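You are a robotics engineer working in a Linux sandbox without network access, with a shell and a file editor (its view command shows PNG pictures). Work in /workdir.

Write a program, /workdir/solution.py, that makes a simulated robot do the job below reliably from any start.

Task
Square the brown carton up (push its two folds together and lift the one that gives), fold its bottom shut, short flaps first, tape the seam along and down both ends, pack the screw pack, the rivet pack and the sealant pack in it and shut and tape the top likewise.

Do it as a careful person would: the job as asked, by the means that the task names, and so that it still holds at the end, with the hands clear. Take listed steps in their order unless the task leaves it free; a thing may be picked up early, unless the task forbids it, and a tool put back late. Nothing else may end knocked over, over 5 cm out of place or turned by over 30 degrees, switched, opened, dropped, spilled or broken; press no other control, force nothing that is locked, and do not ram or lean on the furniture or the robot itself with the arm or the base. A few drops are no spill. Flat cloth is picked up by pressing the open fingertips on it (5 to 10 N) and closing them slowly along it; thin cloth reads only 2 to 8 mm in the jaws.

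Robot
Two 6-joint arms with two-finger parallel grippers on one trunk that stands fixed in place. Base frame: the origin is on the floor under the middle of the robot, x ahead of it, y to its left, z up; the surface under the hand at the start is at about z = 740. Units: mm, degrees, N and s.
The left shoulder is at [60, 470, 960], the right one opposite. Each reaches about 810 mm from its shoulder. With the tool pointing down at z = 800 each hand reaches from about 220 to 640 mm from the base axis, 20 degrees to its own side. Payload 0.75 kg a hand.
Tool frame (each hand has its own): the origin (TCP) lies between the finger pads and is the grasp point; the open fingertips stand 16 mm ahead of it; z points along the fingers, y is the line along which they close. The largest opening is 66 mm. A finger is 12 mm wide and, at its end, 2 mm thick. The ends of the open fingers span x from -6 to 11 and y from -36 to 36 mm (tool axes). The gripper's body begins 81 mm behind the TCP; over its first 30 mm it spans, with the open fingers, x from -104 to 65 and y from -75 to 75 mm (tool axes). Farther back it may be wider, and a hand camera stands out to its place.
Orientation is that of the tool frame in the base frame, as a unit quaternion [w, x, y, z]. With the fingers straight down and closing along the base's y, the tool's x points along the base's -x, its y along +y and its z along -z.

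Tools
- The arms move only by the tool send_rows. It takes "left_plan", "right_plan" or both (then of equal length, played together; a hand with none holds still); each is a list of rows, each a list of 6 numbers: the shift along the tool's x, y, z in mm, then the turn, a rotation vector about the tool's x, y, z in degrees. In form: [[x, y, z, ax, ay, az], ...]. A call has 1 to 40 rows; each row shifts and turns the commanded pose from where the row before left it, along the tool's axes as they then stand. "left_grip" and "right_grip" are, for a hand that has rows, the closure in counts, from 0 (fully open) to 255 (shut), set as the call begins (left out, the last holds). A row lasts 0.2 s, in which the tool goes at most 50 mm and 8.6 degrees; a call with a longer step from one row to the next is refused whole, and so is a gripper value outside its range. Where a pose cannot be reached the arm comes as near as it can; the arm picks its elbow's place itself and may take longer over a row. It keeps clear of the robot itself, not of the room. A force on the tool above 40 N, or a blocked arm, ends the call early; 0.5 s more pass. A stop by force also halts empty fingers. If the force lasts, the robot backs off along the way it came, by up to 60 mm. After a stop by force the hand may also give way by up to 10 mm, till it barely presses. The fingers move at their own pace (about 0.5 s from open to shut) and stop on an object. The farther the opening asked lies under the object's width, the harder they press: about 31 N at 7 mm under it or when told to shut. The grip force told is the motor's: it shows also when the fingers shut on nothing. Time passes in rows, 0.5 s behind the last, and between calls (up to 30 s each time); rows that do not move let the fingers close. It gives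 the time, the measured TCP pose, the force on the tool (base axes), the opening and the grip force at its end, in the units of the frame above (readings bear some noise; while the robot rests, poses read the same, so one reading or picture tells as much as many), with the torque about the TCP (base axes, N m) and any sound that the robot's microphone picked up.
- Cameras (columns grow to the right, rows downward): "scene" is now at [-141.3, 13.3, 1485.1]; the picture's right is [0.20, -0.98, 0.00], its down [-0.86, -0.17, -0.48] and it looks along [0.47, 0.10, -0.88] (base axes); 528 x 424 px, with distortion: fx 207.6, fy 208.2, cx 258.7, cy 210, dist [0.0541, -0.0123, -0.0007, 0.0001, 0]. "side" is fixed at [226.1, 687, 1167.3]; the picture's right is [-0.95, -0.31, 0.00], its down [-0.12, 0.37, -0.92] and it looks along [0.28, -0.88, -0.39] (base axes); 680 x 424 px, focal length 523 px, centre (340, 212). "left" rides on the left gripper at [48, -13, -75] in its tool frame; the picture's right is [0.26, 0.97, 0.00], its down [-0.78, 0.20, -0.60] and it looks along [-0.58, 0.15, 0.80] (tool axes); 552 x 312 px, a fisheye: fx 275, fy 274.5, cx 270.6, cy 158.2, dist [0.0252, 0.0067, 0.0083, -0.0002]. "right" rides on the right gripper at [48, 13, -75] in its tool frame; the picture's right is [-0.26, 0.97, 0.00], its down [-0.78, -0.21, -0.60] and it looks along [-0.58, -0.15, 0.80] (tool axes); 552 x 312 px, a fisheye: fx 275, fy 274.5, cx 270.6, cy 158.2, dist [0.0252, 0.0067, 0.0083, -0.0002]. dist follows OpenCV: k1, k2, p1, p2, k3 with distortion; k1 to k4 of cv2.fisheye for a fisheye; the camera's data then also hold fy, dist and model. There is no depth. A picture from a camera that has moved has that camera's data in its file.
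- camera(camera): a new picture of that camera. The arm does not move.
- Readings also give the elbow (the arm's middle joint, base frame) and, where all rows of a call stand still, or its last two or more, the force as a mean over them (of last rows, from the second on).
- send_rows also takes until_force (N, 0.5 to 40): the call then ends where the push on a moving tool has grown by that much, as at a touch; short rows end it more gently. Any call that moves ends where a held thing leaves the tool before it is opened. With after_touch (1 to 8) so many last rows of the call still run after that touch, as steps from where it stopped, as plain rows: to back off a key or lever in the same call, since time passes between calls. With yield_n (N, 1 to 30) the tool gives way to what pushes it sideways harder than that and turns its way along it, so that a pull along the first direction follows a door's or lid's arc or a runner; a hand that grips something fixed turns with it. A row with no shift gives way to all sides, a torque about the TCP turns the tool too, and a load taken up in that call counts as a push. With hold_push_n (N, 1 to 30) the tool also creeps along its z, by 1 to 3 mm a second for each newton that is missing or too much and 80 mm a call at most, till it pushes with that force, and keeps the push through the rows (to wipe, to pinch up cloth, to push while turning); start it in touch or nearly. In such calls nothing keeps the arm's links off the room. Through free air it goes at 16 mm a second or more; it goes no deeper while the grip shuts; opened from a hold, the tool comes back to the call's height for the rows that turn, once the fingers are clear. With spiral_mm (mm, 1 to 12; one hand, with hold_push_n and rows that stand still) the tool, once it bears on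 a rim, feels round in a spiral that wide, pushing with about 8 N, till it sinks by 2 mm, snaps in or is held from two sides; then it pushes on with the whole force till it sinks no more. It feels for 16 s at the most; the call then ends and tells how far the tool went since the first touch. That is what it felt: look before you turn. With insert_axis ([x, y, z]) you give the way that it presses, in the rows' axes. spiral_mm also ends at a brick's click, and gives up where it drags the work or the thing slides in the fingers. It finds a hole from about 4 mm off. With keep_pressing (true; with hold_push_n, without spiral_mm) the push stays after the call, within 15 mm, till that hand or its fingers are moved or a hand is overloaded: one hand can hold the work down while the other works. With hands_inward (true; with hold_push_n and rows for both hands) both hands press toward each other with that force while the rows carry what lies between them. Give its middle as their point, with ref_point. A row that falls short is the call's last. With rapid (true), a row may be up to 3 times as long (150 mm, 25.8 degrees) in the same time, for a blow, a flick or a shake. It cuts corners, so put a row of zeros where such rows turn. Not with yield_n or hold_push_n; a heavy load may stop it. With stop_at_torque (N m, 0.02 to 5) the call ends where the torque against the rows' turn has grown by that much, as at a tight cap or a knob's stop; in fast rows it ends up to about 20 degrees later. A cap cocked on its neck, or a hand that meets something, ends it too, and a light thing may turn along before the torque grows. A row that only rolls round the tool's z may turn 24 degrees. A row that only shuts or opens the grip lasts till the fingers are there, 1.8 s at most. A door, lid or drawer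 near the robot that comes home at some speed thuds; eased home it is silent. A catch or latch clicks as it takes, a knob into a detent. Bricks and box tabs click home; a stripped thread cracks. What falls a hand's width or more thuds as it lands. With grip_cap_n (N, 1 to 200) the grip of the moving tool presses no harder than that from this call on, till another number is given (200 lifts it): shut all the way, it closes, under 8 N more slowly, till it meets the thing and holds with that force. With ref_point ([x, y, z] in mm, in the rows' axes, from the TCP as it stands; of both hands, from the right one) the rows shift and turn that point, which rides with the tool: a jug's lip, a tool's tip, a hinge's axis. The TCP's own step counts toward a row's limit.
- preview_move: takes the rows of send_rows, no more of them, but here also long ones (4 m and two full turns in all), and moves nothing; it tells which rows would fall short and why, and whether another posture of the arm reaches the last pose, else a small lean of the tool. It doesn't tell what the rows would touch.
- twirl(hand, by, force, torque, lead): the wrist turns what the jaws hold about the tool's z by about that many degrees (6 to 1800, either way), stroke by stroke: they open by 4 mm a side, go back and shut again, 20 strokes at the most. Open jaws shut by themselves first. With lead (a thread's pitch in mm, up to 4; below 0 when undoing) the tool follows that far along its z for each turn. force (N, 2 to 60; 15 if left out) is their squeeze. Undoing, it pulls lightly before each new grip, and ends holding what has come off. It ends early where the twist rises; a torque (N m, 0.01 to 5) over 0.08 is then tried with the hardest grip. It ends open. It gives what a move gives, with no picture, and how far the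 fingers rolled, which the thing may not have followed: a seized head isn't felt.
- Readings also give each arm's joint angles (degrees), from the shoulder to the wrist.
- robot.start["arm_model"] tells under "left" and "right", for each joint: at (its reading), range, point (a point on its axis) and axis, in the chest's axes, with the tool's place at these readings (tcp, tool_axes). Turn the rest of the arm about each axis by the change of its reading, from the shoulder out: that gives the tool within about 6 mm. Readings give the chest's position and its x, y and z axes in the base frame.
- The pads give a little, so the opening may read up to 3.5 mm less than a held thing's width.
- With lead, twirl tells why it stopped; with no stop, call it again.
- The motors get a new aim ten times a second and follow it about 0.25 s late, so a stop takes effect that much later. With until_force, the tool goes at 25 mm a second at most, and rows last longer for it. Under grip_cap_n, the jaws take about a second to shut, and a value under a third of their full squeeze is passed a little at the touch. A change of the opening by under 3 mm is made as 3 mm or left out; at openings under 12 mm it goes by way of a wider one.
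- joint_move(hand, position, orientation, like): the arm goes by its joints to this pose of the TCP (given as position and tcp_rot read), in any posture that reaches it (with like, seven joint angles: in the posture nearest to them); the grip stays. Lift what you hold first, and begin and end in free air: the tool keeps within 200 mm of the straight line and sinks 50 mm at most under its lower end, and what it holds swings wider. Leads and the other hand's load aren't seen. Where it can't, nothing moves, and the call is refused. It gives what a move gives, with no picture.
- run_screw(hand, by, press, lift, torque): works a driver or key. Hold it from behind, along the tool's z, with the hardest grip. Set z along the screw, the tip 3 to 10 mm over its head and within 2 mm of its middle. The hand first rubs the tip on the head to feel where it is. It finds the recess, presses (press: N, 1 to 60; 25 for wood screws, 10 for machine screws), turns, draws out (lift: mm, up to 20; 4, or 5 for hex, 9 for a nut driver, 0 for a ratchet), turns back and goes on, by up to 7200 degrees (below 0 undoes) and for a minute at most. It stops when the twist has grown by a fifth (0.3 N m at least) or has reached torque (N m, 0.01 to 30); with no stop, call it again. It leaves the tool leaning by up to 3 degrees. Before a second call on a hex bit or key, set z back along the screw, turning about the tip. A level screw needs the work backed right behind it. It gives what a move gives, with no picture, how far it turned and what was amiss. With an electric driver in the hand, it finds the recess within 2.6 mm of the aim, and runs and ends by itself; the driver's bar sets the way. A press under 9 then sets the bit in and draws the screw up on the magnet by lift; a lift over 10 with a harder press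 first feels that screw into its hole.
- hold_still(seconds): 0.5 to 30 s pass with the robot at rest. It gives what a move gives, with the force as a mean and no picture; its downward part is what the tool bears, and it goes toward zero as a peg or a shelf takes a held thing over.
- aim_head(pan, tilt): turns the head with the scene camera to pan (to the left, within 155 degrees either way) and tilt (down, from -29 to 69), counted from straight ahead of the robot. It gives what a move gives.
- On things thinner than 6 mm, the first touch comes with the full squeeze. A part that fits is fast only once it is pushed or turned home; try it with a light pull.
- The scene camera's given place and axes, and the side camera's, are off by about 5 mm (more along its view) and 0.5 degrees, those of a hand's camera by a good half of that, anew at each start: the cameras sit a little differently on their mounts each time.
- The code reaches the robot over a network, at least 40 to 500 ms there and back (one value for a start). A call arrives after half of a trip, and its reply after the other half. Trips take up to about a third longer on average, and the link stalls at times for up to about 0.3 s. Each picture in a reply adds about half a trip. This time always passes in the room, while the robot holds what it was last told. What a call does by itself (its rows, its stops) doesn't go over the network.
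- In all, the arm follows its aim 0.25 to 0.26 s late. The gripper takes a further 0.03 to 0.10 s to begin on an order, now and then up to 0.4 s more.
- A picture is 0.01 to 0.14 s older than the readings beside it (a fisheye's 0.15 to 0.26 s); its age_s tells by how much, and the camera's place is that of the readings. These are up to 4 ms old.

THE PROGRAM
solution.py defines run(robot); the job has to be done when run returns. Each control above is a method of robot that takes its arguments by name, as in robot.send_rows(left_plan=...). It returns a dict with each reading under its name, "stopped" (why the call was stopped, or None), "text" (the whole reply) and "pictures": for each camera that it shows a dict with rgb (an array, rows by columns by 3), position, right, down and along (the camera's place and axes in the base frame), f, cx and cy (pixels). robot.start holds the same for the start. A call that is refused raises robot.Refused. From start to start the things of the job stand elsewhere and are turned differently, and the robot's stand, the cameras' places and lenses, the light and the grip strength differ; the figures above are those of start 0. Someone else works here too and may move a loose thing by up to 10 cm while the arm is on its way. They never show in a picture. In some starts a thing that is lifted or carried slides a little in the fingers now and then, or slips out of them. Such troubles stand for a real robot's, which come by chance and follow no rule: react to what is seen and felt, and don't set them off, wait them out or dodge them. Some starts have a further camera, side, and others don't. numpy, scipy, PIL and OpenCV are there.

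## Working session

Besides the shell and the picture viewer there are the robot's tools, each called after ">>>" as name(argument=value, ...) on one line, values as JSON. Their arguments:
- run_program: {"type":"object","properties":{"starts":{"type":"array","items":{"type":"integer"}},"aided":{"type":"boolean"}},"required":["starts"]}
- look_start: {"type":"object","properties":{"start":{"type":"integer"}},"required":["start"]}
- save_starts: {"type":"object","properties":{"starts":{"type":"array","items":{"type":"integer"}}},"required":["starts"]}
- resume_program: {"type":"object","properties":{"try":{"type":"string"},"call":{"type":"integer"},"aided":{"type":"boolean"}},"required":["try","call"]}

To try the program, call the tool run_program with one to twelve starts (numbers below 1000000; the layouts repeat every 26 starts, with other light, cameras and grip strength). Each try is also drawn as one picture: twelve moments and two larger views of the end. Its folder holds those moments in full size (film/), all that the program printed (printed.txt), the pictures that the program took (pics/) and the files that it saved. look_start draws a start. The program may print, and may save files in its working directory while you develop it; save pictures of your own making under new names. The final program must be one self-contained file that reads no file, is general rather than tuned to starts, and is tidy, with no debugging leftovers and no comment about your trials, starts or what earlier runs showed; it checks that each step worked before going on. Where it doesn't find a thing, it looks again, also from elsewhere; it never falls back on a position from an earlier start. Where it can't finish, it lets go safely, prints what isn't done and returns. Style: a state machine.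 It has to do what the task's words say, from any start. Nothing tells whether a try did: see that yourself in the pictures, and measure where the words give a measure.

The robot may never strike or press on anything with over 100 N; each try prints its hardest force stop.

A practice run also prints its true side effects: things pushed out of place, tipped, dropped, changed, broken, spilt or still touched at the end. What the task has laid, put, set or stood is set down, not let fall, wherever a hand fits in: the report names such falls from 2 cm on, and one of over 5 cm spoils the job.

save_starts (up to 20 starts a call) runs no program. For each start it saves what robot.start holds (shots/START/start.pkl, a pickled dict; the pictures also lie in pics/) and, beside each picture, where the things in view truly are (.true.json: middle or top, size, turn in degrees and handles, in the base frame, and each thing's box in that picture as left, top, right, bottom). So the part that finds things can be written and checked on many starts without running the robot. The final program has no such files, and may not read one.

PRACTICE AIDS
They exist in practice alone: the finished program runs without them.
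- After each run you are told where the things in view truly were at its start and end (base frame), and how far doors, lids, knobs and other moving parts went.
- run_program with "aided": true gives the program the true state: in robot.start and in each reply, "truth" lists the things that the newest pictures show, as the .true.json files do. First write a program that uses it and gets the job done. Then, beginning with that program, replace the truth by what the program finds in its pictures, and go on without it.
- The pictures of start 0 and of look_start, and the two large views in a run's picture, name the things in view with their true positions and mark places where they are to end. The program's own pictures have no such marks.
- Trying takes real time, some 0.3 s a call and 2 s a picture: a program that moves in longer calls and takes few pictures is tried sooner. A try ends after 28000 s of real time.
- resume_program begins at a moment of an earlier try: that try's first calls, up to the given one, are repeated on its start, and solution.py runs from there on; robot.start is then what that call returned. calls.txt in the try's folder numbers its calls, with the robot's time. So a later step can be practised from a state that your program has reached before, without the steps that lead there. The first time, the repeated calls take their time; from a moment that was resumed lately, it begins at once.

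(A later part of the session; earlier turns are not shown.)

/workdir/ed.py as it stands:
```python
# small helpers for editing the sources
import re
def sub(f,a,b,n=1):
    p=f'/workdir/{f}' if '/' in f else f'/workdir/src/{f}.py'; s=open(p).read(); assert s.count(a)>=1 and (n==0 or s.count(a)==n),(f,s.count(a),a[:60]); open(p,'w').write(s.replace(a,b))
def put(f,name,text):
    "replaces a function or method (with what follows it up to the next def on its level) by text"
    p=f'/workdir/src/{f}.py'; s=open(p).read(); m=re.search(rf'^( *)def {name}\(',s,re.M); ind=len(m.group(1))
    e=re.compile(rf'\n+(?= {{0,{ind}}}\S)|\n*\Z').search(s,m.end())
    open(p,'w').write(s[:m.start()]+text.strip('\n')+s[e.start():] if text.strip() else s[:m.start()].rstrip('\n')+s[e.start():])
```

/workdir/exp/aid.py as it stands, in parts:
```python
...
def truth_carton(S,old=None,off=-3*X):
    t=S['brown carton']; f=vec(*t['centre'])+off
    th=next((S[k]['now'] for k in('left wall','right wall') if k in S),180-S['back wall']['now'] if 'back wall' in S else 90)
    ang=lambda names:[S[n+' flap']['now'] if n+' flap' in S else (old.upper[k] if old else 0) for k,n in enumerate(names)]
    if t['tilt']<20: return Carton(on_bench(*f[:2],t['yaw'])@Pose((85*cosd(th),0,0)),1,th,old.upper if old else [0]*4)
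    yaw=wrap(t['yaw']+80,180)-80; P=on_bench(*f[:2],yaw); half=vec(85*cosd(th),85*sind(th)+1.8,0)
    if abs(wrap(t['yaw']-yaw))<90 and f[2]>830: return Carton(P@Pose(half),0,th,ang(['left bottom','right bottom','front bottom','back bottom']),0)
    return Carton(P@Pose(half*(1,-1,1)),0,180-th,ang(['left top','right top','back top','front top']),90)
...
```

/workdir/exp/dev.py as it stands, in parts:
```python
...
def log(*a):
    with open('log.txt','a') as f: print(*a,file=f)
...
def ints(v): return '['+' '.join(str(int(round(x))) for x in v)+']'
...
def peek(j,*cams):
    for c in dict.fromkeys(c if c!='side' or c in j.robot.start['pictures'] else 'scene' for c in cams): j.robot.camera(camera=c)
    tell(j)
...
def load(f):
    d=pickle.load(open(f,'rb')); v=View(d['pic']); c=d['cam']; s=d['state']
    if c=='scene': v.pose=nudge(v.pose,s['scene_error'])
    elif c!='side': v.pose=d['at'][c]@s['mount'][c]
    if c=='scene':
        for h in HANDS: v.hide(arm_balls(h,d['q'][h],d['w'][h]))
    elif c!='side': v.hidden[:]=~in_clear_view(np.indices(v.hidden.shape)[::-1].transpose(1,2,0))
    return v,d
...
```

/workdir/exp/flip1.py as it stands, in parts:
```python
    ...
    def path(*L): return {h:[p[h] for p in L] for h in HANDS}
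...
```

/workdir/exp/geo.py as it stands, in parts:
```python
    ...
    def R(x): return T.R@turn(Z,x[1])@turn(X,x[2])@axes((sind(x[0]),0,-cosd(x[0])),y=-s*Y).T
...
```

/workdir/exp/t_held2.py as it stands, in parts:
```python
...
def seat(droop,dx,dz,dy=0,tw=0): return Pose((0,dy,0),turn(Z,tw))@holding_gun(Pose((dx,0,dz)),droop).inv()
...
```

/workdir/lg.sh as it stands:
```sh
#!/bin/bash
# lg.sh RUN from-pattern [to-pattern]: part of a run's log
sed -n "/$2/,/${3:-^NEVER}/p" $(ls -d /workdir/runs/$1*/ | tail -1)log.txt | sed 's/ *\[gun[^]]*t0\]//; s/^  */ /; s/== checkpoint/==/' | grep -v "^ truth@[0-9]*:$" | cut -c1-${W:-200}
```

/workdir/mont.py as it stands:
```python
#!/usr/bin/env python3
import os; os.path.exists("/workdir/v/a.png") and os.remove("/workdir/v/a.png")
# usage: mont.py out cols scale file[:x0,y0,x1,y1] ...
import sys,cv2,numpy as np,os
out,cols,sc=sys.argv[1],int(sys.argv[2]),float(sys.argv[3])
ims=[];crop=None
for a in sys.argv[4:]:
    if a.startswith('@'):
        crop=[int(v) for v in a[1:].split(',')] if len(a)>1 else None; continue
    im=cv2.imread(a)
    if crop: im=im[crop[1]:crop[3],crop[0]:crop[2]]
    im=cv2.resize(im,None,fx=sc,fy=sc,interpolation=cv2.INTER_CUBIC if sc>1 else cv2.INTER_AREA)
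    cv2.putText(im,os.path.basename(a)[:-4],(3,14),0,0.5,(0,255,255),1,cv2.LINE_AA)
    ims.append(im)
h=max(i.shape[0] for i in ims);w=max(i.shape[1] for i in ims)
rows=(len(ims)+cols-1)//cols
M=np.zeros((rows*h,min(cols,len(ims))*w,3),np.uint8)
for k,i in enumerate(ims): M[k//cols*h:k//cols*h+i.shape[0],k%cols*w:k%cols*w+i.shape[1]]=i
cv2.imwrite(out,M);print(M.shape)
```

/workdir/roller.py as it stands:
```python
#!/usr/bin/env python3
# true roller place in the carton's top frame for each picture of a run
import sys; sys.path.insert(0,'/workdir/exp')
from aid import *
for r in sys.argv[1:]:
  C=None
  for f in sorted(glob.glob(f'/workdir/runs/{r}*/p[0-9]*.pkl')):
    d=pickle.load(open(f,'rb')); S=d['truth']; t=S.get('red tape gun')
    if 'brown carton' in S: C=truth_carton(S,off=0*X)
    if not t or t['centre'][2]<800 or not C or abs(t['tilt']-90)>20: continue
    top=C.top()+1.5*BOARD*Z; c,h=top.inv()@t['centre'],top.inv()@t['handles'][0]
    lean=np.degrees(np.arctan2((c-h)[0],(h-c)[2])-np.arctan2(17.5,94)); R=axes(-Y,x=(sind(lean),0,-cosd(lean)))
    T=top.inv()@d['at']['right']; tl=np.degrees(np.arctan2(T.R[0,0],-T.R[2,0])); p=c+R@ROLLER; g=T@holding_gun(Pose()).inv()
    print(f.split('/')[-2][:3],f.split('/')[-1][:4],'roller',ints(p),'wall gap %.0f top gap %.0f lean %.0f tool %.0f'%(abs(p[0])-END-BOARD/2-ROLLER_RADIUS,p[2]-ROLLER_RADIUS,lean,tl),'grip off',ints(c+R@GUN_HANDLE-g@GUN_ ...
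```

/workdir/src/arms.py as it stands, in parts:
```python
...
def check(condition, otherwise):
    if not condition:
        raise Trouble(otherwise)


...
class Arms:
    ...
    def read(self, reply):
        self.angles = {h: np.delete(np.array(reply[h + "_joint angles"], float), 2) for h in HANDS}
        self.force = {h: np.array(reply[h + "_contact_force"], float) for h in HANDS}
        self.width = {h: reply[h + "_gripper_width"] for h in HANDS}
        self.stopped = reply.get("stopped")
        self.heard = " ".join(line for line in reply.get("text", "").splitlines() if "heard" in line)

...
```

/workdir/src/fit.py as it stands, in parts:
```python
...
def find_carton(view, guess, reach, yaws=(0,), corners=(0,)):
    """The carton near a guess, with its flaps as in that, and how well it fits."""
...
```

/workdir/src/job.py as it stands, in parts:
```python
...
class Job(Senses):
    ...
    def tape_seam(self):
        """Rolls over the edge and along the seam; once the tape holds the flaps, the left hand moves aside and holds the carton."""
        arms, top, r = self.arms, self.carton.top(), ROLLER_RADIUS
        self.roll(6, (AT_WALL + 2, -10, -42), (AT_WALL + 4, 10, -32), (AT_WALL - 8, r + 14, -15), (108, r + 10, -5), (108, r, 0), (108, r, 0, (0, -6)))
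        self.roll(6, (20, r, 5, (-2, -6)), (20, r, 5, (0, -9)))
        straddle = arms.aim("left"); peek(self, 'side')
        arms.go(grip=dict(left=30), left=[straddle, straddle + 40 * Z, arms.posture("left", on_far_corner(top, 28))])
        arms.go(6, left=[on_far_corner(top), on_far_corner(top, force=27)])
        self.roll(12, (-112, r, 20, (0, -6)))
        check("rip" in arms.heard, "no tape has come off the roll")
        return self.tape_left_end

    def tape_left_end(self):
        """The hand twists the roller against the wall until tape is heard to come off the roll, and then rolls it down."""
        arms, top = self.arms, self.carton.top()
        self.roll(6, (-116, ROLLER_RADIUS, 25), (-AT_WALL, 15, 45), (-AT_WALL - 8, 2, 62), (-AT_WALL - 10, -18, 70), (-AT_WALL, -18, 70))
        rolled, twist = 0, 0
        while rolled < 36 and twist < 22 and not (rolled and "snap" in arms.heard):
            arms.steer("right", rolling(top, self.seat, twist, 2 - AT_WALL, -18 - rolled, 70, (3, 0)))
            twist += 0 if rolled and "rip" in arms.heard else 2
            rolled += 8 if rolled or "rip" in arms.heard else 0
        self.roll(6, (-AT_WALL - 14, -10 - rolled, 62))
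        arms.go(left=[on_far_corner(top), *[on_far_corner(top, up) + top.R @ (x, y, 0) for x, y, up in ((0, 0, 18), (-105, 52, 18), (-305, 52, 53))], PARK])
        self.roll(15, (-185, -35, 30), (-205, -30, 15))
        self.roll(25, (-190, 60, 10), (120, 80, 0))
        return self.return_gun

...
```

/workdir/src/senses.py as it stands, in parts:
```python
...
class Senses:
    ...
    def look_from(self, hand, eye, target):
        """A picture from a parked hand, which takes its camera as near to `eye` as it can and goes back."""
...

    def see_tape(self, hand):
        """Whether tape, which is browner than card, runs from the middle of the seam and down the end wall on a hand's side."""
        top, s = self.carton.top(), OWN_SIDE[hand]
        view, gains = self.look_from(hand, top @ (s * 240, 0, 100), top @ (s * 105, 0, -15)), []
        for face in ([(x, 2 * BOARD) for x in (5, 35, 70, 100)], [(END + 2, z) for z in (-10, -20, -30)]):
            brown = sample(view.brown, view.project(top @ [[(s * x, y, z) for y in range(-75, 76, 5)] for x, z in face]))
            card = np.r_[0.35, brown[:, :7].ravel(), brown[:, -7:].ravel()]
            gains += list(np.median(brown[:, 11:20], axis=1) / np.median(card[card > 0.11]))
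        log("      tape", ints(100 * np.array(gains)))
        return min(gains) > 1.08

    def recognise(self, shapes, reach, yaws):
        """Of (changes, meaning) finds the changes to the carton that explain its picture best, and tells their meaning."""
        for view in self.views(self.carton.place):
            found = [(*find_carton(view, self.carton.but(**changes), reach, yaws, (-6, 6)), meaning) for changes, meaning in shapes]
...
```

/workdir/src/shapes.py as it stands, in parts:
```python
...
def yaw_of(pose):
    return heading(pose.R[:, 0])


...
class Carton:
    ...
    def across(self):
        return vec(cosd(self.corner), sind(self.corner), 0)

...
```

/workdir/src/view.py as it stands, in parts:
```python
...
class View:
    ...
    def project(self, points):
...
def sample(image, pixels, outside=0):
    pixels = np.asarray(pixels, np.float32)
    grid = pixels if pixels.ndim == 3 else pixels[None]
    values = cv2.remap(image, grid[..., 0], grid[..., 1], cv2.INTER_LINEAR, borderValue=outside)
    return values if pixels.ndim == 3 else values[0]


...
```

```bash
cd /workdir && for s in 28 36; do awk '/^-- tape_left_end/{p=1} /after tape_left_end/{p=0} p' runs/090_start$s/log.txt | grep -v "^#[0-9]* t[0-9]* L" | cut -c1-110; done
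```

```text
-- tape_left_end
#228 t501 R[318 118 996] e[-3 5 -9] a1 F[1 11 -8] w22 g22
#229 t502 R[319 112 1007] e[-2 1 3] a0 F[0 13 -7] w22 g22
#230 t503 R[320 111 1009] e[-2 0 4] a1 F[-1 7 -6] w23 g22
#231 t504 R[321 111 1009] e[0 0 4] a0 F[-3 -2 -6] w24 g22 heard: rip
#232 t505 R[321 111 1002] e[0 0 5] a1 F[-2 -2 -2] w24 g22
#233 t506 R[321 113 990] e[0 2 2] a0 F[-2 3 -1] w25 g22 heard: rip
#234 t507 R[322 112 980] e[0 1 -1] a1 F[-2 5 -1] w25 g22
#235 t508 R[322 111 972] e[0 0 0] a0 F[-2 6 -1] w25 g22
#236 t510 R[322 114 985] e[1 2 -9] a1 F[0 0 -8] w25 g22
#238 t521 R[345 41 1082] e[2 2 -3] a0 F[1 8 -6] w24 g21 heard: snap
#239 t526 R[455 -320 1193] e[4 -1 1] a1 F[5 3 -3] w22 g22
-- tape_left_end
#422 t932 R[312 127 916] e[-6 7 -4] a1 F[1 13 -8] w22 g22
#423 t933 R[318 119 921] e[-1 2 1] a0 F[1 13 -9] w23 g22
#424 t934 R[319 117 922] e[0 -1 1] a0 F[0 13 -8] w24 g22
#425 t934 R[319 117 921] e[0 -1 1] a0 F[-1 11 -9] w25 g22 heard: snap, rip
#426 t936 R[319 120 932] e[0 1 -10] a1 F[0 1 -7] w25 g22
#428 t948 R[341 49 998] e[2 4 -3] a1 F[1 9 -7] w24 g22 heard: snap
#429 t952 R[437 -314 1109] e[2 1 1] a0 F[5 5 -5] w22 g22
-- tape_left_end
#493 t1110 R[315 127 916] e[-5 7 -5] a1 F[1 12 -10] w22 g22
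#494 t1112 R[316 120 922] e[-4 1 1] a1 F[-1 13 -8] w23 g22
#495 t1112 R[320 118 923] e[0 -1 2] a0 F[-1 12 -8] w24 g22
#496 t1113 R[320 118 922] e[0 -1 2] a0 F[0 6 -7] w25 g22 heard: snap, rip
#497 t1115 R[321 121 934] e[1 1 -8] a1 F[-1 0 -8] w25 g21
#499 t1126 R[341 48 998] e[2 3 -4] a0 F[2 9 -7] w24 g22 heard: snap
#500 t1131 R[437 -316 1111] e[2 1 1] a1 F[5 5 -6] w22 g22
-- tape_left_end
#564 t1290 R[319 125 916] e[-3 7 -5] a0 F[1 12 -9] w22 g22
#565 t1292 R[318 120 925] e[-4 3 4] a1 F[-1 13 -8] w22 g22
#566 t1292 R[322 117 925] e[0 0 4] a1 F[0 13 -8] w24 g22
#567 t1294 R[322 117 923] e[-1 0 2] a0 F[-1 9 -7] w24 g22 heard: rip
#568 t1294 R[322 117 922] e[-1 0 9] a1 F[-3 -2 -1] w25 g22
#569 t1295 R[321 116 900] e[-1 0 -5] a0 F[-2 -4 -3] w26 g22 heard: rip, snap, rip
#570 t1297 R[323 122 920] e[1 4 -6] a1 F[0 0 -8] w26 g22
#572 t1309 R[342 48 998] e[1 4 -4] a0 F[2 9 -7] w24 g22 heard: snap
#573 t1313 R[438 -319 1108] e[2 0 -1] a1 F[5 5 -6] w22 g22
-- tape_left_end
#242 t512 R[312 107 1002] e[-5 2 -3] a0 F[0 12 -7] w22 g29
#243 t513 R[311 105 1005] e[-7 2 1] a1 F[-1 14 -7] w22 g29 heard: rip
#244 t514 R[316 102 1005] e[-2 -1 9] a1 F[-3 -2 -3] w23 g29
#245 t515 R[316 105 981] e[-1 2 -7] a1 F[-3 -4 -2] w23 g29 heard: rip
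#246 t516 R[316 105 979] e[-1 2 -2] a1 F[-2 0 -2] w23 g29
#247 t516 R[317 104 976] e[0 1 3] a1 F[-2 3 -2] w23 g29
#248 t518 R[316 103 990] e[0 -1 -4] a1 F[0 1 -7] w23 g29
#250 t529 R[333 31 1082] e[-4 0 -3] a0 F[2 8 -6] w23 g29
#251 t533 R[433 -331 1196] e[-3 -1 4] a1 F[4 3 -3] w22 g29 heard: snap
-- tape_left_end
#436 t926 R[315 130 916] e[-5 4 -5] a1 F[2 12 -10] w22 g29
#437 t927 R[313 126 921] e[-7 2 0] a1 F[0 16 -8] w22 g29 heard: rip
#438 t928 R[319 124 924] e[-2 0 11] a1 F[-2 -4 -2] w23 g29
#439 t929 R[319 128 900] e[-1 4 -5] a1 F[-3 -6 0] w23 g29 heard: rip
#440 t930 R[320 126 897] e[0 2 1] a0 F[-2 8 -2] w23 g29
#441 t931 R[320 125 895] e[0 1 6] a1 F[-1 6 -2] w24 g29
#442 t932 R[322 127 907] e[2 1 -4] a1 F[1 3 -7] w24 g29 heard: snap, rip
#444 t943 R[341 54 998] e[3 3 -4] a1 F[1 10 -7] w23 g29
#445 t948 R[430 -312 1111] e[3 0 2] a1 F[4 4 -4] w22 g29 heard: snap
```

```bash
cd /workdir && cat exp/aid.py | cut -c1-220; cat whole.py; cat res.sh; grep -n "def peek" -A6 exp/dev.py | cut -c1-200
```

```text
# truth-backed seeing and a runner with checkpoints
from geo import *
import dev, traceback
def fake(j): return j.robot.r.__class__.__name__=='Fake'
def truth_carton(S,old=None,off=-3*X):
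    t=S['brown carton']; f=vec(*t['centre'])+off
    th=next((S[k]['now'] for k in('left wall','right wall') if k in S),180-S['back wall']['now'] if 'back wall' in S else 90)
    ang=lambda names:[S[n+' flap']['now'] if n+' flap' in S else (old.upper[k] if old else 0) for k,n in enumerate(names)]
    if t['tilt']<20: return Carton(on_bench(*f[:2],t['yaw'])@Pose((85*cosd(th),0,0)),1,th,old.upper if old else [0]*4)
    yaw=wrap(t['yaw']+80,180)-80; P=on_bench(*f[:2],yaw); half=vec(85*cosd(th),85*sind(th)+1.8,0)
    if abs(wrap(t['yaw']-yaw))<90 and f[2]>830: return Carton(P@Pose(half),0,th,ang(['left bottom','right bottom','front bottom','back bottom']),0)
    return Carton(P@Pose(half*(1,-1,1)),0,180-th,ang(['left top','right top','back top','front top']),90)
def offset(j): return getattr(j,'off',-3*X)
_fc=dev.find_carton; _ft=dev.find_thing; SHARES=[]
def _w(f):
    def g(*a,**k): r=f(*a,**k); SHARES.append(round(r[1],2)); return r
    return g
dev.find_carton=_w(_fc); dev.find_thing=_w(_ft)
def shares(): o=' '.join(map(str,SHARES)); SHARES.clear(); return o
_see_carton=Job.see_carton
def see_carton(j,*a,**k):
    c=j.carton.but(**k)
    if fake(j): j.carton=c; return c
    try: n=_see_carton(j,*a,**k)
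    finally: tell(j)
    d=c.place.inv()@n.place; o=f'      carton {ints(n.place.p[:2])} y{yaw_of(n.place):.0f} c{n.corner:.0f} moved {ints([*d.p[:2],yaw_of(d)])} fit {shares()}'
    if 'brown carton' in j.robot.seen:
        T=truth_carton(j.robot.seen,c,offset(j)); e=T.place.inv()@n.place; o+=f' err {ints([*e.p[:2],yaw_of(e),n.corner-T.corner])}'
    log(o); return n
Job.see_carton=see_carton
def report(j,n):
    t=j.robot.seen.get(n if n!=GUN else 'red tape gun'); P=j.things[n]
    return f' {n[:3]} {ints([*P.p,yaw_of(P)])}'+(f' err {ints([*(P.p-t["centre"]-offset(j))[:2],wrap(yaw_of(P)-t["yaw"]-90*(n!=GUN),180)])}' if t else '')
_see=Job.see
def see(j,*names):
    if fake(j):
        for n in names: j.things.setdefault(n,on_bench(443,-568,16)+29*Z if n==GUN else Pose(RESTS[list(PACKS).index(n)]))
        return
    try: _see(j,*names)
    finally: log('     ',*[report(j,n) for n in names if n in j.things],'fit',shares())
Job.see=see
_closely=Job.see_closely
def see_closely(j,n,h,tol):
    if fake(j): return j.things[n]
    P=j.things[n]
    try: r=j.things[n]=_closely(j,n,h,tol)
    finally: log('      close',report(j,n),'moved',ints((j.things[n].p-P.p)[:2]),'fit',shares()); j.things[n]=P
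    return r
Job.see_closely=see_closely
_see_flat=Job.see_flat
def see_flat(j):
    if fake(j): j.flat=FLAT_PLACE if hasattr(j,'_f') else j.flat; j._f=1; return j.flat
    r=_see_flat(j); tell(j); return r
Job.see_flat=see_flat
def resettle(j): j.arms.unsettled=set(HANDS); j.arms.friction={h:FRICTION for h in HANDS}; j.park(*HANDS)
def play(j,first,last=None,most=2):
    s=getattr(j,first); N=[]
    while s:
        n=s.__name__; N.append(n)
        if N.count(n)>(most if n in('recover','shut_again') else 9): log('!! gave up'); j.give_up(); break
        log('--',n)
        try: s=s()
        except Exception as e:
            log('  ',*[l.strip().split('line ')[-1] for l in traceback.format_exc().split('\n') if 'src/' in l][:4]); log('!!',traceback.format_exc().split('\n')[-2]); fake(j) and print('!! FAILED',traceback.format_exc()
            if fake(j) or not isinstance(e,(Trouble,j.robot.Refused)): break
            s=j.recover
        mark(j,'after '+n)
        if n==last: break
    if not s: log('!! DONE')
PANEL=[s+p for s in 'LRNF' for p in ('wall','up','low')]
def near(hand,T,w,carton,lim=8,skip=()):
    o=[]; B=carton.panels()
    for n,c in hand_parts(hand,w).items():
        p=T@cloud(c,9)
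        o+=[f'{n}/{k}:{d:.0f}' for k,b in zip(PANEL,B) if (d:=b.distance(p))<lim and f'{n[:3]}/{k}' not in skip]
    return ' '.join(o)
_take=Job.take
def take(j,*a,**k):
    if fake(j): j.robot.r.least=20
    r=_take(j,*a,**k)
    if fake(j): j.robot.r.least=3
    return r
Job.take=take
def inspect(j):
    "close pictures of both end walls"
    T=j.carton.pose()
    for h in HANDS:
        s=OWN_SIDE[h]
        j.arms.go(42,grip={h:OPEN},**{h:aim_cam(j,h,T@(s*260,0,110),T@(s*110,0,20),nod=10)}); j.robot.camera(camera=h)
        j.arms.go(42,**{h:PARK})

_seat=Job.see_seat
def see_seat(j):
    if fake(j): j.seat=np.zeros(3); return j.seat
    r=_seat(j); t=j.robot.seen.get('red tape gun')
    if t: ax=j.arms.at('right').R.T@(vec(*t['centre'])-t['handles'][0]); log(f"      true droop {np.degrees(np.arctan2(ax[2],ax[0])):.0f}")
    return r
Job.see_seat=see_seat

dev.inspect=inspect
_rec=Job.recognise
def recognise(j,shapes,*a):
    if fake(j): return shapes[0][1]
    try: return _rec(j,shapes,*a)
    finally: shares(); tell(j)
Job.recognise=recognise
def among(robot,*cases):
    "resumes the case (run, call, first[, last]) whose time fits"
    def clock(c): return next(float(l.split()[1]) for l in open(glob.glob(f'/workdir/runs/{c[0]}*/calls.txt')[0]) if l.split()[0]==str(c[1]))
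    c=cases[0] if robot.__class__.__name__=='Fake' else min(cases,key=lambda c:abs(clock(c)-robot.start['clock']))
    log('case',c); j=begin(robot,c[:2]); play(j,*c[2:]); return j
_tape=Job.see_tape
Job.see_tape=lambda j,h: _tape(j,h) or fake(j)
_contents=Job.see_contents
def see_contents(j):
    r=_contents(j); return [n for n in PACKS if n not in j.unpacked[1:]] if fake(j) else r
Job.see_contents=see_contents
import sys; sys.path.insert(0,'/workdir/exp')
from aid import *
def run(robot):
    j=begin(robot)
    play(j,'survey')
#!/bin/bash
# res.sh RUN:CALL:first[:last] ...
python3 - "$@" <<'X'
import sys
C=[tuple(int(x) if k==1 else x for k,x in enumerate(a.split(':'))) for a in sys.argv[1:]]
open('/workdir/solution.py','w').write(f"import sys; sys.path.insert(0,'/workdir/exp')\nfrom aid import *\ndef run(robot):\n    among(robot,*{C})\n")
X
46:def peek(j,*cams):
47-    for c in dict.fromkeys(c if c!='side' or c in j.robot.start['pictures'] else 'scene' for c in cams): j.robot.camera(camera=c)
48-    tell(j)
49-def tell(j):
50-    o=f'   truth@{j.robot.n}:'
51-    for n,t in sorted(j.robot.seen.items()):
52-        if 'now' in t and (abs(t['now'])>2.5 and short(n)!='Kw'): o+=f" {short(n)}={t['now']:.0f}"
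```

```bash
cd /workdir && python - <<'EOF'
from ed import *
put('senses','see_tape','''    def see_tape(self, hand):
        """Whether tape runs from the middle of the seam and down the end wall on a hand's side: it is browner than card, or it glares."""
        top, s = self.carton.top(), OWN_SIDE[hand]
        view = self.look_from(hand, top @ (s * 240, 0, 100), top @ (s * 105, 0, -15))

        def gain(image, places):
            pixels = view.project(top @ [[(s * x, y, z) for y in range(-75, 76, 5)] for x, z in places])
            values, card = sample(image, pixels), (sample(view.brown, pixels) > 0.11) & (np.abs(np.arange(-75, 76, 5)) > 40)
            return np.median(values[:, 11:20], axis=1) / np.median(np.r_[1, values[card]])

        seam, wall = [(x, 2 * BOARD) for x in (5, 35, 70, 100)], [(END + 2, z) for z in (-10, -20, -30)]
        log("      tape", ints(100 * gain(view.brown, seam)), ints(100 * gain(view.light, seam)), ints(100 * gain(view.brown, wall)))
        return np.maximum(gain(view.brown, seam), gain(view.light, seam)).min() > 1.08 and gain(view.brown, wall).min() > 1.25
''')
sub('job','''(-AT_WALL, -18, 70))
''','''(-AT_WALL, -18, 70)); peek(self, 'side')
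''')
sub('job','''-18 - rolled, 70, (3, 0)))
''','''-18 - rolled, 70, (3, 0))); peek(self, 'side')
''')
EOF
grep -n "after tape_seam" runs/090_start{28,36,32,26,37}/log.txt; ./res.sh 090_start28:421:tape_left_end:tape_left_end 090_start36:435:tape_left_end:tape_left_end
```

```text
runs/090_start28/log.txt:223:== checkpoint 227 after tape_seam
runs/090_start28/log.txt:442:== checkpoint 421 after tape_seam
runs/090_start28/log.txt:522:== checkpoint 492 after tape_seam
runs/090_start28/log.txt:602:== checkpoint 563 after tape_seam
runs/090_start36/log.txt:239:== checkpoint 241 after tape_seam
runs/090_start36/log.txt:457:== checkpoint 435 after tape_seam
runs/090_start32/log.txt:245:== checkpoint 243 after tape_seam
runs/090_start32/log.txt:466:== checkpoint 440 after tape_seam
runs/090_start26/log.txt:238:== checkpoint 241 after tape_seam
runs/090_start26/log.txt:323:== checkpoint 317 after tape_seam
runs/090_start37/log.txt:215:== checkpoint 221 after tape_seam
runs/090_start37/log.txt:299:== checkpoint 296 after tape_seam
runs/090_start37/log.txt:384:== checkpoint 372 after tape_seam
```

>>> resume_program(try="090_start28", call=421, aided=true)

```text
start 28: the program ran to its end; ended at 958 s after 17 calls; force stops 0; side effects: parcel gun is still touched; picture: runs/091_start28/film.png
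truly, at the start (base frame, mm): brown carton middle [519.0, -160.0, 742.0], turned -111.0 degrees; screw pack middle [329.0, 69.0, 760.0], turned 140.0 degrees; brown carton inside top [478.0, -145.0, 828.0], turned -111.0 degrees; rivet pack middle [476.0, 123.0, 758.0], turned -118.0 degrees; sealant pack middle [469.0, 36.0, 757.0], turned -80.0 degrees; brown carton back bottom flap middle [372.0, -286.0, 752.0], turned to 0.0 degrees (shut 90.0, open 0.0); brown carton right bottom flap middle [363.0, -321.0, 745.0], turned to -0.0 degrees (shut 90.0, open 0.0); brown carton front bottom flap middle [432.0, -127.0, 742.0], turned to 0.0 degrees (shut 90.0, open 0.0); brown carton back wall middle [460.0, -319.0, 752.0], turned to 178.0 degrees (shut 90.0, open 0.0); brown carton left bottom flap middle [448.0, -96.0, 749.0], turned to 0.0 degrees (shut 90.0, open 0.0); brown carton left wall middle [532.0, -127.0, 749.0], turned to 2.0 degrees (shut 90.0, open 0.0); brown carton back top flap middle [548.0, -352.0, 752.0], turned to 0.0 degrees (shut 90.0, open 0.0); brown carton front top flap middle [607.0, -193.0, 742.0], turned to 0.0 degrees (shut 90.0, open 0.0); brown carton left top flap middle [616.0, -159.0, 749.0], turned to 0.0 degrees (shut 90.0, open 0.0)
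truly, at the end (base frame, mm): brown carton middle [490.0, -141.0, 792.0], turned -75.0 degrees; screw pack middle [433.0, -102.0, 767.0], turned -160.0 degrees; brown carton inside top [406.0, -163.0, 748.0], turned -75.0 degrees; rivet pack middle [458.0, -213.0, 765.0], turned 17.0 degrees; sealant pack middle [377.0, -169.0, 764.0], turned -165.0 degrees; red tape gun middle [452.0, -329.0, 1050.0], turned 119.0 degrees; brown carton right top flap middle [425.0, -242.0, 839.0], turned to 90.0 degrees (shut 90.0, open 0.0); brown carton back top flap middle [365.0, -178.0, 843.0], turned to 90.2 degrees (shut 90.0, open 0.0); brown carton front top flap middle [448.0, -152.0, 843.0], turned to 90.3 degrees (shut 90.0, open 0.0); brown carton left top flap middle [387.0, -89.0, 839.0], turned to 90.0 degrees (shut 90.0, open 0.0); brown carton back wall middle [323.0, -189.0, 792.0], turned to 91.6 degrees (shut 90.0, open 0.0); brown carton right bottom flap middle [425.0, -242.0, 745.0], turned to 89.7 degrees (shut 90.0, open 0.0); brown carton back bottom flap middle [365.0, -178.0, 742.0], turned to 90.0 degrees (shut 90.0, open 0.0); brown carton front bottom flap middle [448.0, -152.0, 742.0], turned to 90.0 degrees (shut 90.0, open 0.0); brown carton left wall middle [375.0, -47.0, 792.0], turned to 88.4 degrees (shut 90.0, open 0.0); brown carton left bottom flap middle [387.0, -89.0, 745.0], turned to 89.7 degrees (shut 90.0, open 0.0)
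truly, parts that move: brown carton back bottom flap turns from 90 (shut) to 0 (open) degrees: 0 at the start, -7.4 to 90.3 on the way, 90 at the end; brown carton right bottom flap turns from 90 (shut) to 0 (open) degrees: -0 at the start, -0 to 105 on the way, 89.7 at the end; brown carton front bottom flap turns from 90 (shut) to 0 (open) degrees: 0 at the start, -1.2 to 90.3 on the way, 90 at the end; brown carton back wall turns from 90 (shut) to 0 (open) degrees: 178 at the start, 88.9 to 178 on the way, 91.6 at the end; brown carton left bottom flap turns from 90 (shut) to 0 (open) degrees: 0 at the start, 0 to 98 on the way, 89.7 at the end; brown carton left wall turns from 90 (shut) to 0 (open) degrees: 2 at the start, 2 to 91.1 on the way, 88.4 at the end; brown carton back top flap turns from 90 (shut) to 0 (open) degrees: 0 at the start, -1.2 to 90.3 on the way, 90.2 at the end; brown carton front top flap turns from 90 (shut) to 0 (open) degrees: 0 at the start, -3.2 to 90.3 on the way, 90.3 at the end
```

```bash
cd /workdir; ./roller.py 091; grep "^#" runs/091_start28/log.txt | cut -c1-100 | head -9; sed -n 418,442p runs/090_start28/log.txt | cut -c1-130; ./roller.py 090_start28 | tail -5
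```

```text
091 p423 roller [-138 -6 -32] wall gap 2 top gap -44 lean 68 tool 70 grip off [11 2 -5] w22 carton off [-1 -4]
091 p425 roller [-137 -3 -44] wall gap 1 top gap -56 lean 62 tool 70 grip off [11 2 -5] w24 carton off [-1 -4]
091 p427 roller [-136 -3 -44] wall gap -0 top gap -57 lean 62 tool 72 grip off [13 2 -6] w24 carton off [-1 -4]
091 p429 roller [-137 -2 -42] wall gap 1 top gap -55 lean 62 tool 74 grip off [12 2 -7] w25 carton off [-1 -4]
091 p431 roller [-137 -2 -40] wall gap 1 top gap -53 lean 62 tool 75 grip off [12 2 -6] w25 carton off [-1 -4]
091 p433 roller [-137 -2 -39] wall gap 1 top gap -52 lean 63 tool 77 grip off [12 2 -6] w26 carton off [-1 -4]
#422 t932 R[313 127 916] e[-6 8 -5] a1 F[1 12 -8] w22
#424 t933 R[319 117 921] e[0 -1 1] a0 F[1 11 -8] w24
#426 t935 R[319 116 922] e[0 -2 2] a0 F[-1 4 -6] w24
#428 t936 R[320 117 925] e[1 -1 5] a1 F[-2 -3 -5] w25
#430 t937 R[320 118 925] e[1 0 5] a1 F[-2 3 -4] w25
#432 t939 R[319 119 925] e[0 1 4] a1 F[-2 5 -4] w26 heard: snap, rip
#434 t941 R[320 120 935] e[1 1 -7] a1 F[0 1 -8] w26
#435 t949 L[376 471 1177] e[2 1 2] a0 F[0 -1 -2] w30
#436 t952 R[340 49 996] e[2 3 -4] a1 F[1 8 -7] w24 heard: snap
      seat [49.1 -3.9  6.4 -0.2 -0.2] 0.964339
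      true droop 46
#401 t874 R[557 -512 973] e[0 2 -3] a0 F[-8 0 -7] w22 g22
#402 t879 R[547 -509 916] e[-3 4 -11] a2 F[7 -1 -7] w22 g22
#403 t882 R[551 -509 1066] e[2 4 -11] a2 F[1 1 -8] w22 g22
      seat [-3.7 -0.1  0.4 -0.   0.8] 0.9111331
      true droop -3
== checkpoint 406 after seat_gun
-- tape_right_end
#407 t888 R[478 -476 909] e[-1 0 1] a0 F[-3 1 0] w22 g22
#408 t890 R[470 -446 904] e[-1 1 -4] a1 F[3 -4 -3] w22 g22
#409 t891 R[469 -440 904] e[-2 7 -4] a1 F[4 -6 -6] w23 g22 heard: rip, snap, rip
#410 t892 R[469 -438 919] e[-2 10 -2] a1 F[4 -4 -11] w24 g22
#411 t894 R[470 -438 930] e[-1 9 -4] a1 F[4 -5 -10] w25 g22 heard: snap, rip
#412 t895 R[470 -439 944] e[-1 9 -3] a1 F[4 -5 -11] w26 g22
#413 t896 R[471 -440 952] e[-1 7 -2] a1 F[5 -6 -11] w26 g22 heard: rip
== checkpoint 414 after tape_right_end
-- tape_seam
#415 t906 R[436 -301 1050] e[3 3 10] a2 F[-1 -2 5] w22 g22 heard: rip
#416 t911 R[407 -198 1053] e[2 5 10] a1 F[0 -3 9] w22 g22 heard: rip, rip, rip
   truth@417: Kbf=90 Ktf=90 [carton 490 -141 792 y-75 t90] fbf=90 ftf=90 lbf=90 ltf=90 lw=88 [gun 424 -216 1001 y-52 t92] rtf=90
#418 t915 L[442 -45 893] e[3 1 5] a1 F[-6 4 1] w30
#419 t918 L[440 -45 862] e[2 1 2] a0 F[-2 1 27] w30
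#420 t922 R[362 -26 1050] e[3 3 9] a1 F[0 -5 4] w22 g22 heard: rip, rip, rip
== checkpoint 421 after tape_seam
090 p488 roller [10 1 12] wall gap -126 top gap -0 lean 3 tool 4 grip off [0 3 -11] w22 carton off [-1 -4]
090 p504 roller [331 47 88] wall gap 195 top gap 75 lean -4 tool -1 grip off [-1 -6 -15] w22 carton off [0 -4]
090 p546 roller [327 49 37] wall gap 191 top gap 25 lean -3 tool -1 grip off [0 -5 0] w22 carton off [-2 -4]
090 p559 roller [11 2 12] wall gap -125 top gap -1 lean 4 tool 4 grip off [1 5 -10] w22 carton off [-2 -4]
090 p577 roller [329 48 86] wall gap 193 top gap 73 lean -4 tool -1 grip off [-1 -6 -16] w22 carton off [1 -4]
```

```bash
cd /workdir && for r in runs/090* runs/086_start3[145] runs/087* runs/088* runs/089*; do echo "$(basename $r): seat $(grep -B3 'after seat_gun' $r/log.txt | grep -o 'seat \[[^]]*' | awk '{printf "%s,%s,%s ", $2,$3,$4}') e $(grep -B1 'after tape_seam' $r/log.txt | grep -o 'e\[[^]]*\]\| g[0-9][0-9]' | tr '\n' ' ') off $(./roller.py $(basename $r) | awk '$9<-100 && $9>-150' | grep -o 'grip off \[[^]]*\]' | cut -c10- | tr '\n' ' ')"; done
```

```text
090_start26: seat [-2.5,0.1,0.9 [-1.,-0.2,0.8  e e[1 0 0]  g33 e[-1 -1 -1]  g32  off [-1 6 -2] [-2 6 -1] 
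090_start27: seat [-1.8,-2.,-0.  e e[2 -2 -2]  g33  off [-3 -5 3] 
090_start28: seat [-2.3,-0.,-0.3 [-3.7,-0.1,0.4 [-3.3,1.2,-0.9 [-3.6,1.1,-0.5  e e[1 2 4]  g22 e[3 3 9]  g22 e[2 2 9]  g22 e[3 2 8]  g22  off [1 3 -4] [1 4 -11] [0 3 -11] [1 5 -10] 
090_start30: seat  e  off 
090_start32: seat [-1.2,3.8,-0.4 [-1.5,0.8,-2.6  e e[1 1 -1]  g30 e[3 1 -2]  g30  off [5 -4 -5] [3 2 0] 
090_start33: seat  e  off 
090_start36: seat [-0.7,-0.6,-1.2 [-1.4,0.6,-2.8  e e[0 -3 0]  g29 e[3 1 3]  g29  off [5 3 0] [5 4 -6] 
090_start37: seat [-2.6,1.6,-0.1 [-3.5,1.3,-0.2 [-3.8,-0.1,-0.4  e e[2 0 0]  g33 e[1 0 -1]  g33 e[0 1 2]  g33  off [5 -3 -4] [4 -2 -3] [5 -1 -3] 
086_start31: seat [-2.3,0.5,-1.2 [-1.8,0.7,-0.8 [-2.,5.3,0.2 [,0.2,1.4 [-1.,3.,-0.3  e  off [-3 9 -6] [-4 10 -8] [-3 10 -11] [-3 7 -8] [-3 10 -9] 
086_start34: seat [-1.,1.5,-0.5 [,0.4,0.9 [-0.3,0.8,1. [-1.3,0.3,-0.6 [-0.8,0.6,0.5  e  off [1 -1 -1] [1 1 -1] [1 0 -1] [1 -1 -2] [2 1 -1] 
086_start35: seat [-0.3,1.3,-2.1  e  off [-2 -4 -4] 
087_start31: seat  e  off [-3 9 -6] 
088_start29: seat  e  off 
089_start35: seat  e  off 
```

```bash
cd /workdir && python - <<'EOF'
from ed import *
sub('job','''        check("rip" in arms.heard, "no tape has come off the roll")
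''','''        check("rip" in arms.heard, "no tape has come off the roll")
        self.seat[1] += (arms.at("right").p - arms.aim("right").p)[2]       # by so much the gun has slid along its handle
''')
sub('job',"(-AT_WALL - 10, -18, 70), (-AT_WALL, -18, 70)); peek(self, 'side')","(-AT_WALL - 10, -14, 70), (-AT_WALL, -14, 70))")
sub('job',"-18 - rolled, 70, (3, 0))); peek(self, 'side')","-14 - rolled, 70, (3, 0)))\n            if not rolled and 'rip' in arms.heard: peek(self, 'side')")
sub('job',"rolled < 36 and","rolled < 40 and")
sub('job',"rolled += 8 if","rolled += 9 if")
sub('job',"(-AT_WALL - 14, -10 - rolled, 62)","(-AT_WALL - 14, -5 - rolled, 62)")
EOF
W=150 ./lg.sh 090_start33 "checkpoint 86" "after recover"; echo; W=150 ./lg.sh 090_start30 "after overfold" "after recover"
```

```text
== 86 after clear_bench
-- clear_bench
 scr [78 -81 833 -1] err [2 3 0]  riv [76 8 833 -1] err [1 3 0]  sea [534 13 740 2] err [2 5 0] fit 0.0 0.0 0.0 0.0 0.0 0.0 0.47 0.45 1.0 0.0 0.0 0.0 
#88 t173 L[529 12 925] e[-2 -1 4] a0 F[-6 9 -1] w66
#89 t175 L[495 13 841] e[-1 1 0] a0 F[5 -6 -1] w66
 close  sea [535 5 740 2] err [3 -3 0] moved [1 -8] fit 1.0
#92 t178 L[531 3 820] e[-1 -2 4] a1 F[-7 9 2] w66
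 close  sea [535 5 740 2] err [3 -3 0] moved [0 0] fit 0.31
 140, in clear_bench 107, in take 89, in see_closely 18, in check
!! dev.Trouble: the sealant pack is no longer where it was
== 97 after clear_bench
-- recover
#98 t183 L[532 3 821] e[0 -3 5] a1 F[-5 7 2] w66 R[375 -471 1177] e[1 -1 2] a0 F[-2 0 -2] w66
#99 t187 L[483 1 1006] e[-2 -2 5] a1 F[-6 10 -3] w66
#100 t190 L[373 470 1174] e[-1 0 -1] a0 F[3 -1 3] w66
== 101 after recover

== 151 after overfold
-- fold_left
#152 t297 L[368 22 1056] e[1 -2 0] a0 F[1 0 -3] w40
#153 t300 L[389 -26 1009] e[3 3 3] a1 F[-4 7 -1] w40
#154 t304 L[392 -93 948] e[15 5 19] a2 F[-4 12 12] w40 R[489 -166 961] e[-4 4 2] a1 F[-2 1 4] w2
 truth@155: [carton 319 -200 876 y-70 t90] lbf=89 lw=90 rw=90
#156 t307 L[351 -14 1004] e[2 0 -2] a1 F[4 -5 0] w40
 truth@157: [carton 317 -192 876 y-70 t90] lbf=48 lw=87 rw=87
 carton [403 -166] y-74 c90 moved [-1 3 -2] fit 0.81 err [1 6 -4 3]
== 158 after fold_left
-- fold_right
#159 t311 L[293 -95 1025] e[2 -4 26] a3 F[-5 10 12] w30
#160 t313 L[290 -98 1025] e[-1 -7 26] a3 F[-5 10 9] w0
 256, in fold_right 196, in pinch 18, in check
!! dev.Trouble: the left hand has missed its flap
 truth@162: [carton 330 -224 876 y-70 t90] fbf=7 lbf=45 lw=95 rw=95
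== 163 after fold_right
-- recover
#164 t315 L[290 -97 1009] e[-1 -6 10] a1 F[-1 -1 1] w24 R[494 -173 958] e[0 -4 -1] a0 F[3 1 0] w24
#165 t317 L[274 -32 1047] e[0 0 -3] a1 F[2 -6 -1] w24
#166 t321 L[372 471 1177] e[-2 1 2] a1 F[0 -1 -2] w24
#167 t323 R[500 -196 1066] e[-2 0 2] a1 F[-8 -4 -4] w24
#168 t327 R[375 -470 1174] e[1 0 -1] a1 F[4 0 4] w24
 recognise overfold:6424/0.37 overfold:7969/0.94 overfold:7965/0.93 overfold:7473/0.59
 truth@169: [carton 331 -229 876 y-70 t90] lbf=45 rw=86
== 170 after recover
== 177 after overfold
-- fold_left
#178 t349 L[370 18 1056] e[0 0 0] a0 F[0 0 -3] w40
#179 t351 L[389 -33 1009] e[2 1 3] a0 F[-4 6 -1] w40
#180 t356 L[396 -100 955] e[17 3 26] a4 F[-3 8 14] w40 R[489 -168 959] e[-4 2 0] a1 F[2 3 7] w2
 truth@181: [carton 317 -192 876 y-71 t90] fbf=-4 lbf=81 lw=87 rw=87
#182 t359 L[352 -19 1004] e[2 1 -3] a1 F[4 -7 0] w40
 truth@183: [carton 317 -189 876 y-71 t90] lbf=53 lw=86 rw=86
 carton [404 -165] y-75 c90 moved [-7 5 -3] fit 0.78 err [0 6 -4 4]
== 184 after fold_left
-- fold_right
#185 t363 L[298 -85 1005] e[5 2 6] a1 F[-2 8 2] w30
#186 t364 L[295 -88 1002] e[2 -1 3] a1 F[-2 5 0] w0
 256, in fold_right 196, in pinch 18, in check
!! dev.Trouble: the left hand has missed its flap
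 truth@188: [carton 316 -188 876 y-71 t90] lbf=45 lw=85 rw=85
== 189 after fold_right
-- recover
#190 t367 L[295 -88 1002] e[2 -1 3] a1 F[-2 5 1] w24 R[492 -171 959] e[-1 -2 0] a0 F[3 2 1] w24
#191 t369 L[278 -28 1048] e[1 0 -2] a1 F[3 -6 0] w24
#192 t372 L[373 472 1177] e[-1 2 2] a1 F[0 0 -3] w24
#193 t374 R[500 -196 1067] e[-2 -1 2] a1 F[-9 -5 -4] w24
#194 t378 R[373 -470 1175] e[-1 0 0] a1 F[4 0 3] w24
 recognise overfold:6611/0.44 overfold:8265/0.89 overfold:8290/0.89 overfold:8272/0.89
 truth@195: [carton 311 -190 876 y-69 t90] fbf=-3 lbf=45 rw=84
== 196 after recover
== 203 after overfold
-- fold_left
#204 t400 L[368 23 1055] e[2 0 -1] a0 F[0 -1 -2] w40
#205 t402 L[385 -29 1007] e[0 2 1] a0 F[-3 5 -1] w40
#206 t407 L[392 -96 948] e[16 4 19] a3 F[-1 6 11] w40 R[488 -165 963] e[-5 4 3] a1 F[-2 1 5] w2
 truth@207: [carton 316 -191 876 y-71 t90] lbf=88 lw=88 rw=88
#208 t410 L[350 -15 1003] e[2 1 -3] a1 F[4 -6 1] w40
 truth@209: [carton 315 -185 876 y-71 t90] lbf=47 lw=86 rw=86
 carton [404 -161] y-76 c90 moved [-6 6 -4] fit 0.75 err [0 8 -5 4]
== 210 after fold_left
-- fold_right
#211 t414 L[301 -80 1004] e[7 3 5] a1 F[-1 7 2] w30
#212 t416 L[295 -83 1001] e[1 0 2] a0 F[-3 7 -1] w0
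 256, in fold_right 196, in pinch 18, in check
!! dev.Trouble: the left hand has missed its flap
 truth@214: [carton 315 -186 876 y-71 t90] lbf=47 lw=86 rw=86
== 215 after fold_right
!! gave up
#216 t418 L[295 -83 1002] e[1 -1 3] a1 F[-1 3 1] w24 R[493 -172 959] e[-1 -2 -1] a0 F[1 0 0] w24
#217 t420 L[280 -23 1049] e[1 0 -1] a1 F[3 -6 0] w24
#218 t423 L[373 472 1176] e[-1 2 1] a1 F[0 0 -3] w24
#219 t426 R[499 -195 1066] e[-3 1 1] a1 F[-10 -4 -4] w24
#220 t429 R[373 -469 1174] e[0 1 -1] a1 F[4 1 4] w24
```

```bash
cd /workdir && cat > exp/evalcrease.py <<'EOF'
import sys,re; sys.path.insert(0,'/workdir/exp')
from aid import *
for r in sorted(sum((glob.glob(f'/workdir/runs/{r}*') for r in sys.argv[1:]),[])):
    L=open(r+'/log.txt').read()
    for m in list(re.finditer(r'truth@(\d+):.*\n.*carton .*\n== checkpoint \d+ after (fold_left|fold_right)',L))[:2]:
        f=f'{r}/p{int(m[1]):03d}_scene.pkl'
        v,d=load(f); c=d['state']['carton']; T=truth_carton(d['truth'],c)
        g=c.but(corner=90,upper=(45,45*(m[2]=='fold_right'),0,0)); o=''
        for corners in ((0,),(-5,0,5)):
            n,s=find_carton(v,g,40,(-4,0,4),corners)
            pt=lambda k,sg:k.top()@(sg*85*k.across()+sg*93*X)
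            e=T.place.inv()@n.place
            o+=f' | {s:.2f} {ints([*e.p[:2],yaw_of(e),n.corner-T.corner])} near {ints((T.place.R.T@(pt(n,-1)-pt(T,-1)))[:2])} far {ints((T.place.R.T@(pt(n,1)-pt(T,1)))[:2])}'
        print(r[14:17],r[-2:],m[2][5:6],f'{T.corner:.0f}',o)
EOF
python exp/evalcrease.py 086 090; ls runs/090_start33 | grep "p09"; ./mont.py v/a.png 2 1 runs/090_start33/p091_left.png runs/090_start33/p094_left.png
```

```text
086 28 l 88  | 0.85 [0 1 -1 2] near [3 2] far [-2 0] | 0.93 [1 0 0 0] near [1 1] far [1 -1]
086 29 l 87  | 0.88 [-1 4 0 3] near [4 3] far [-6 5] | 0.94 [-1 2 0 0] near [0 2] far [-1 3]
086 31 l 89  | 0.96 [-3 0 0 1] near [-1 0] far [-5 0] | 0.96 [-3 -1 0 0] near [-2 -1] far [-3 -1]
086 34 l 87  | 0.91 [-4 5 1 3] near [2 4] far [-9 7] | 0.95 [-3 4 1 1] near [-1 2] far [-6 6]
086 35 l 88  | 0.82 [-2 12 0 2] near [2 12] far [-5 12] | 0.91 [-1 11 0 0] near [0 10] far [-2 11]
090 26 l 87  | 0.83 [1 0 0 3] near [5 0] far [-3 0] | 0.92 [2 -2 0 0] near [3 -2] far [1 -1]
090 27 l 88  | 0.99 [4 10 0 2] near [6 10] far [2 9] | 1.00 [4 9 0 0] near [4 9] far [3 9]
090 28 l 87  | 0.82 [-1 2 -1 3] near [3 3] far [-4 2] | 0.93 [0 1 0 0] near [0 1] far [0 0]
090 30 l 87  | 0.81 [1 6 -4 3] near [0 12] far [2 0] | 0.90 [1 1 -1 0] near [0 2] far [1 0]
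090 30 l 86  | 0.78 [1 7 -4 4] near [0 13] far [1 0] | 0.90 [1 1 -1 1] near [1 2] far [1 0]
090 32 l 87  | 0.82 [-3 8 0 3] near [1 8] far [-7 7] | 0.90 [-3 6 0 0] near [-2 6] far [-3 6]
090 36 l 88  | 0.93 [-2 3 0 2] near [0 4] far [-5 2] | 0.93 [-2 2 0 1] near [-1 2] far [-3 2]
090 37 l 87  | 0.87 [-1 7 0 3] near [4 6] far [-6 7] | 0.97 [-1 6 0 0] near [0 5] far [-1 6]
p091_left.pkl
p091_left.png
p094_left.pkl
p094_left.png
p095_scene.pkl
p095_scene.png
p096_side.pkl
p096_side.png
(312, 1104, 3)
```

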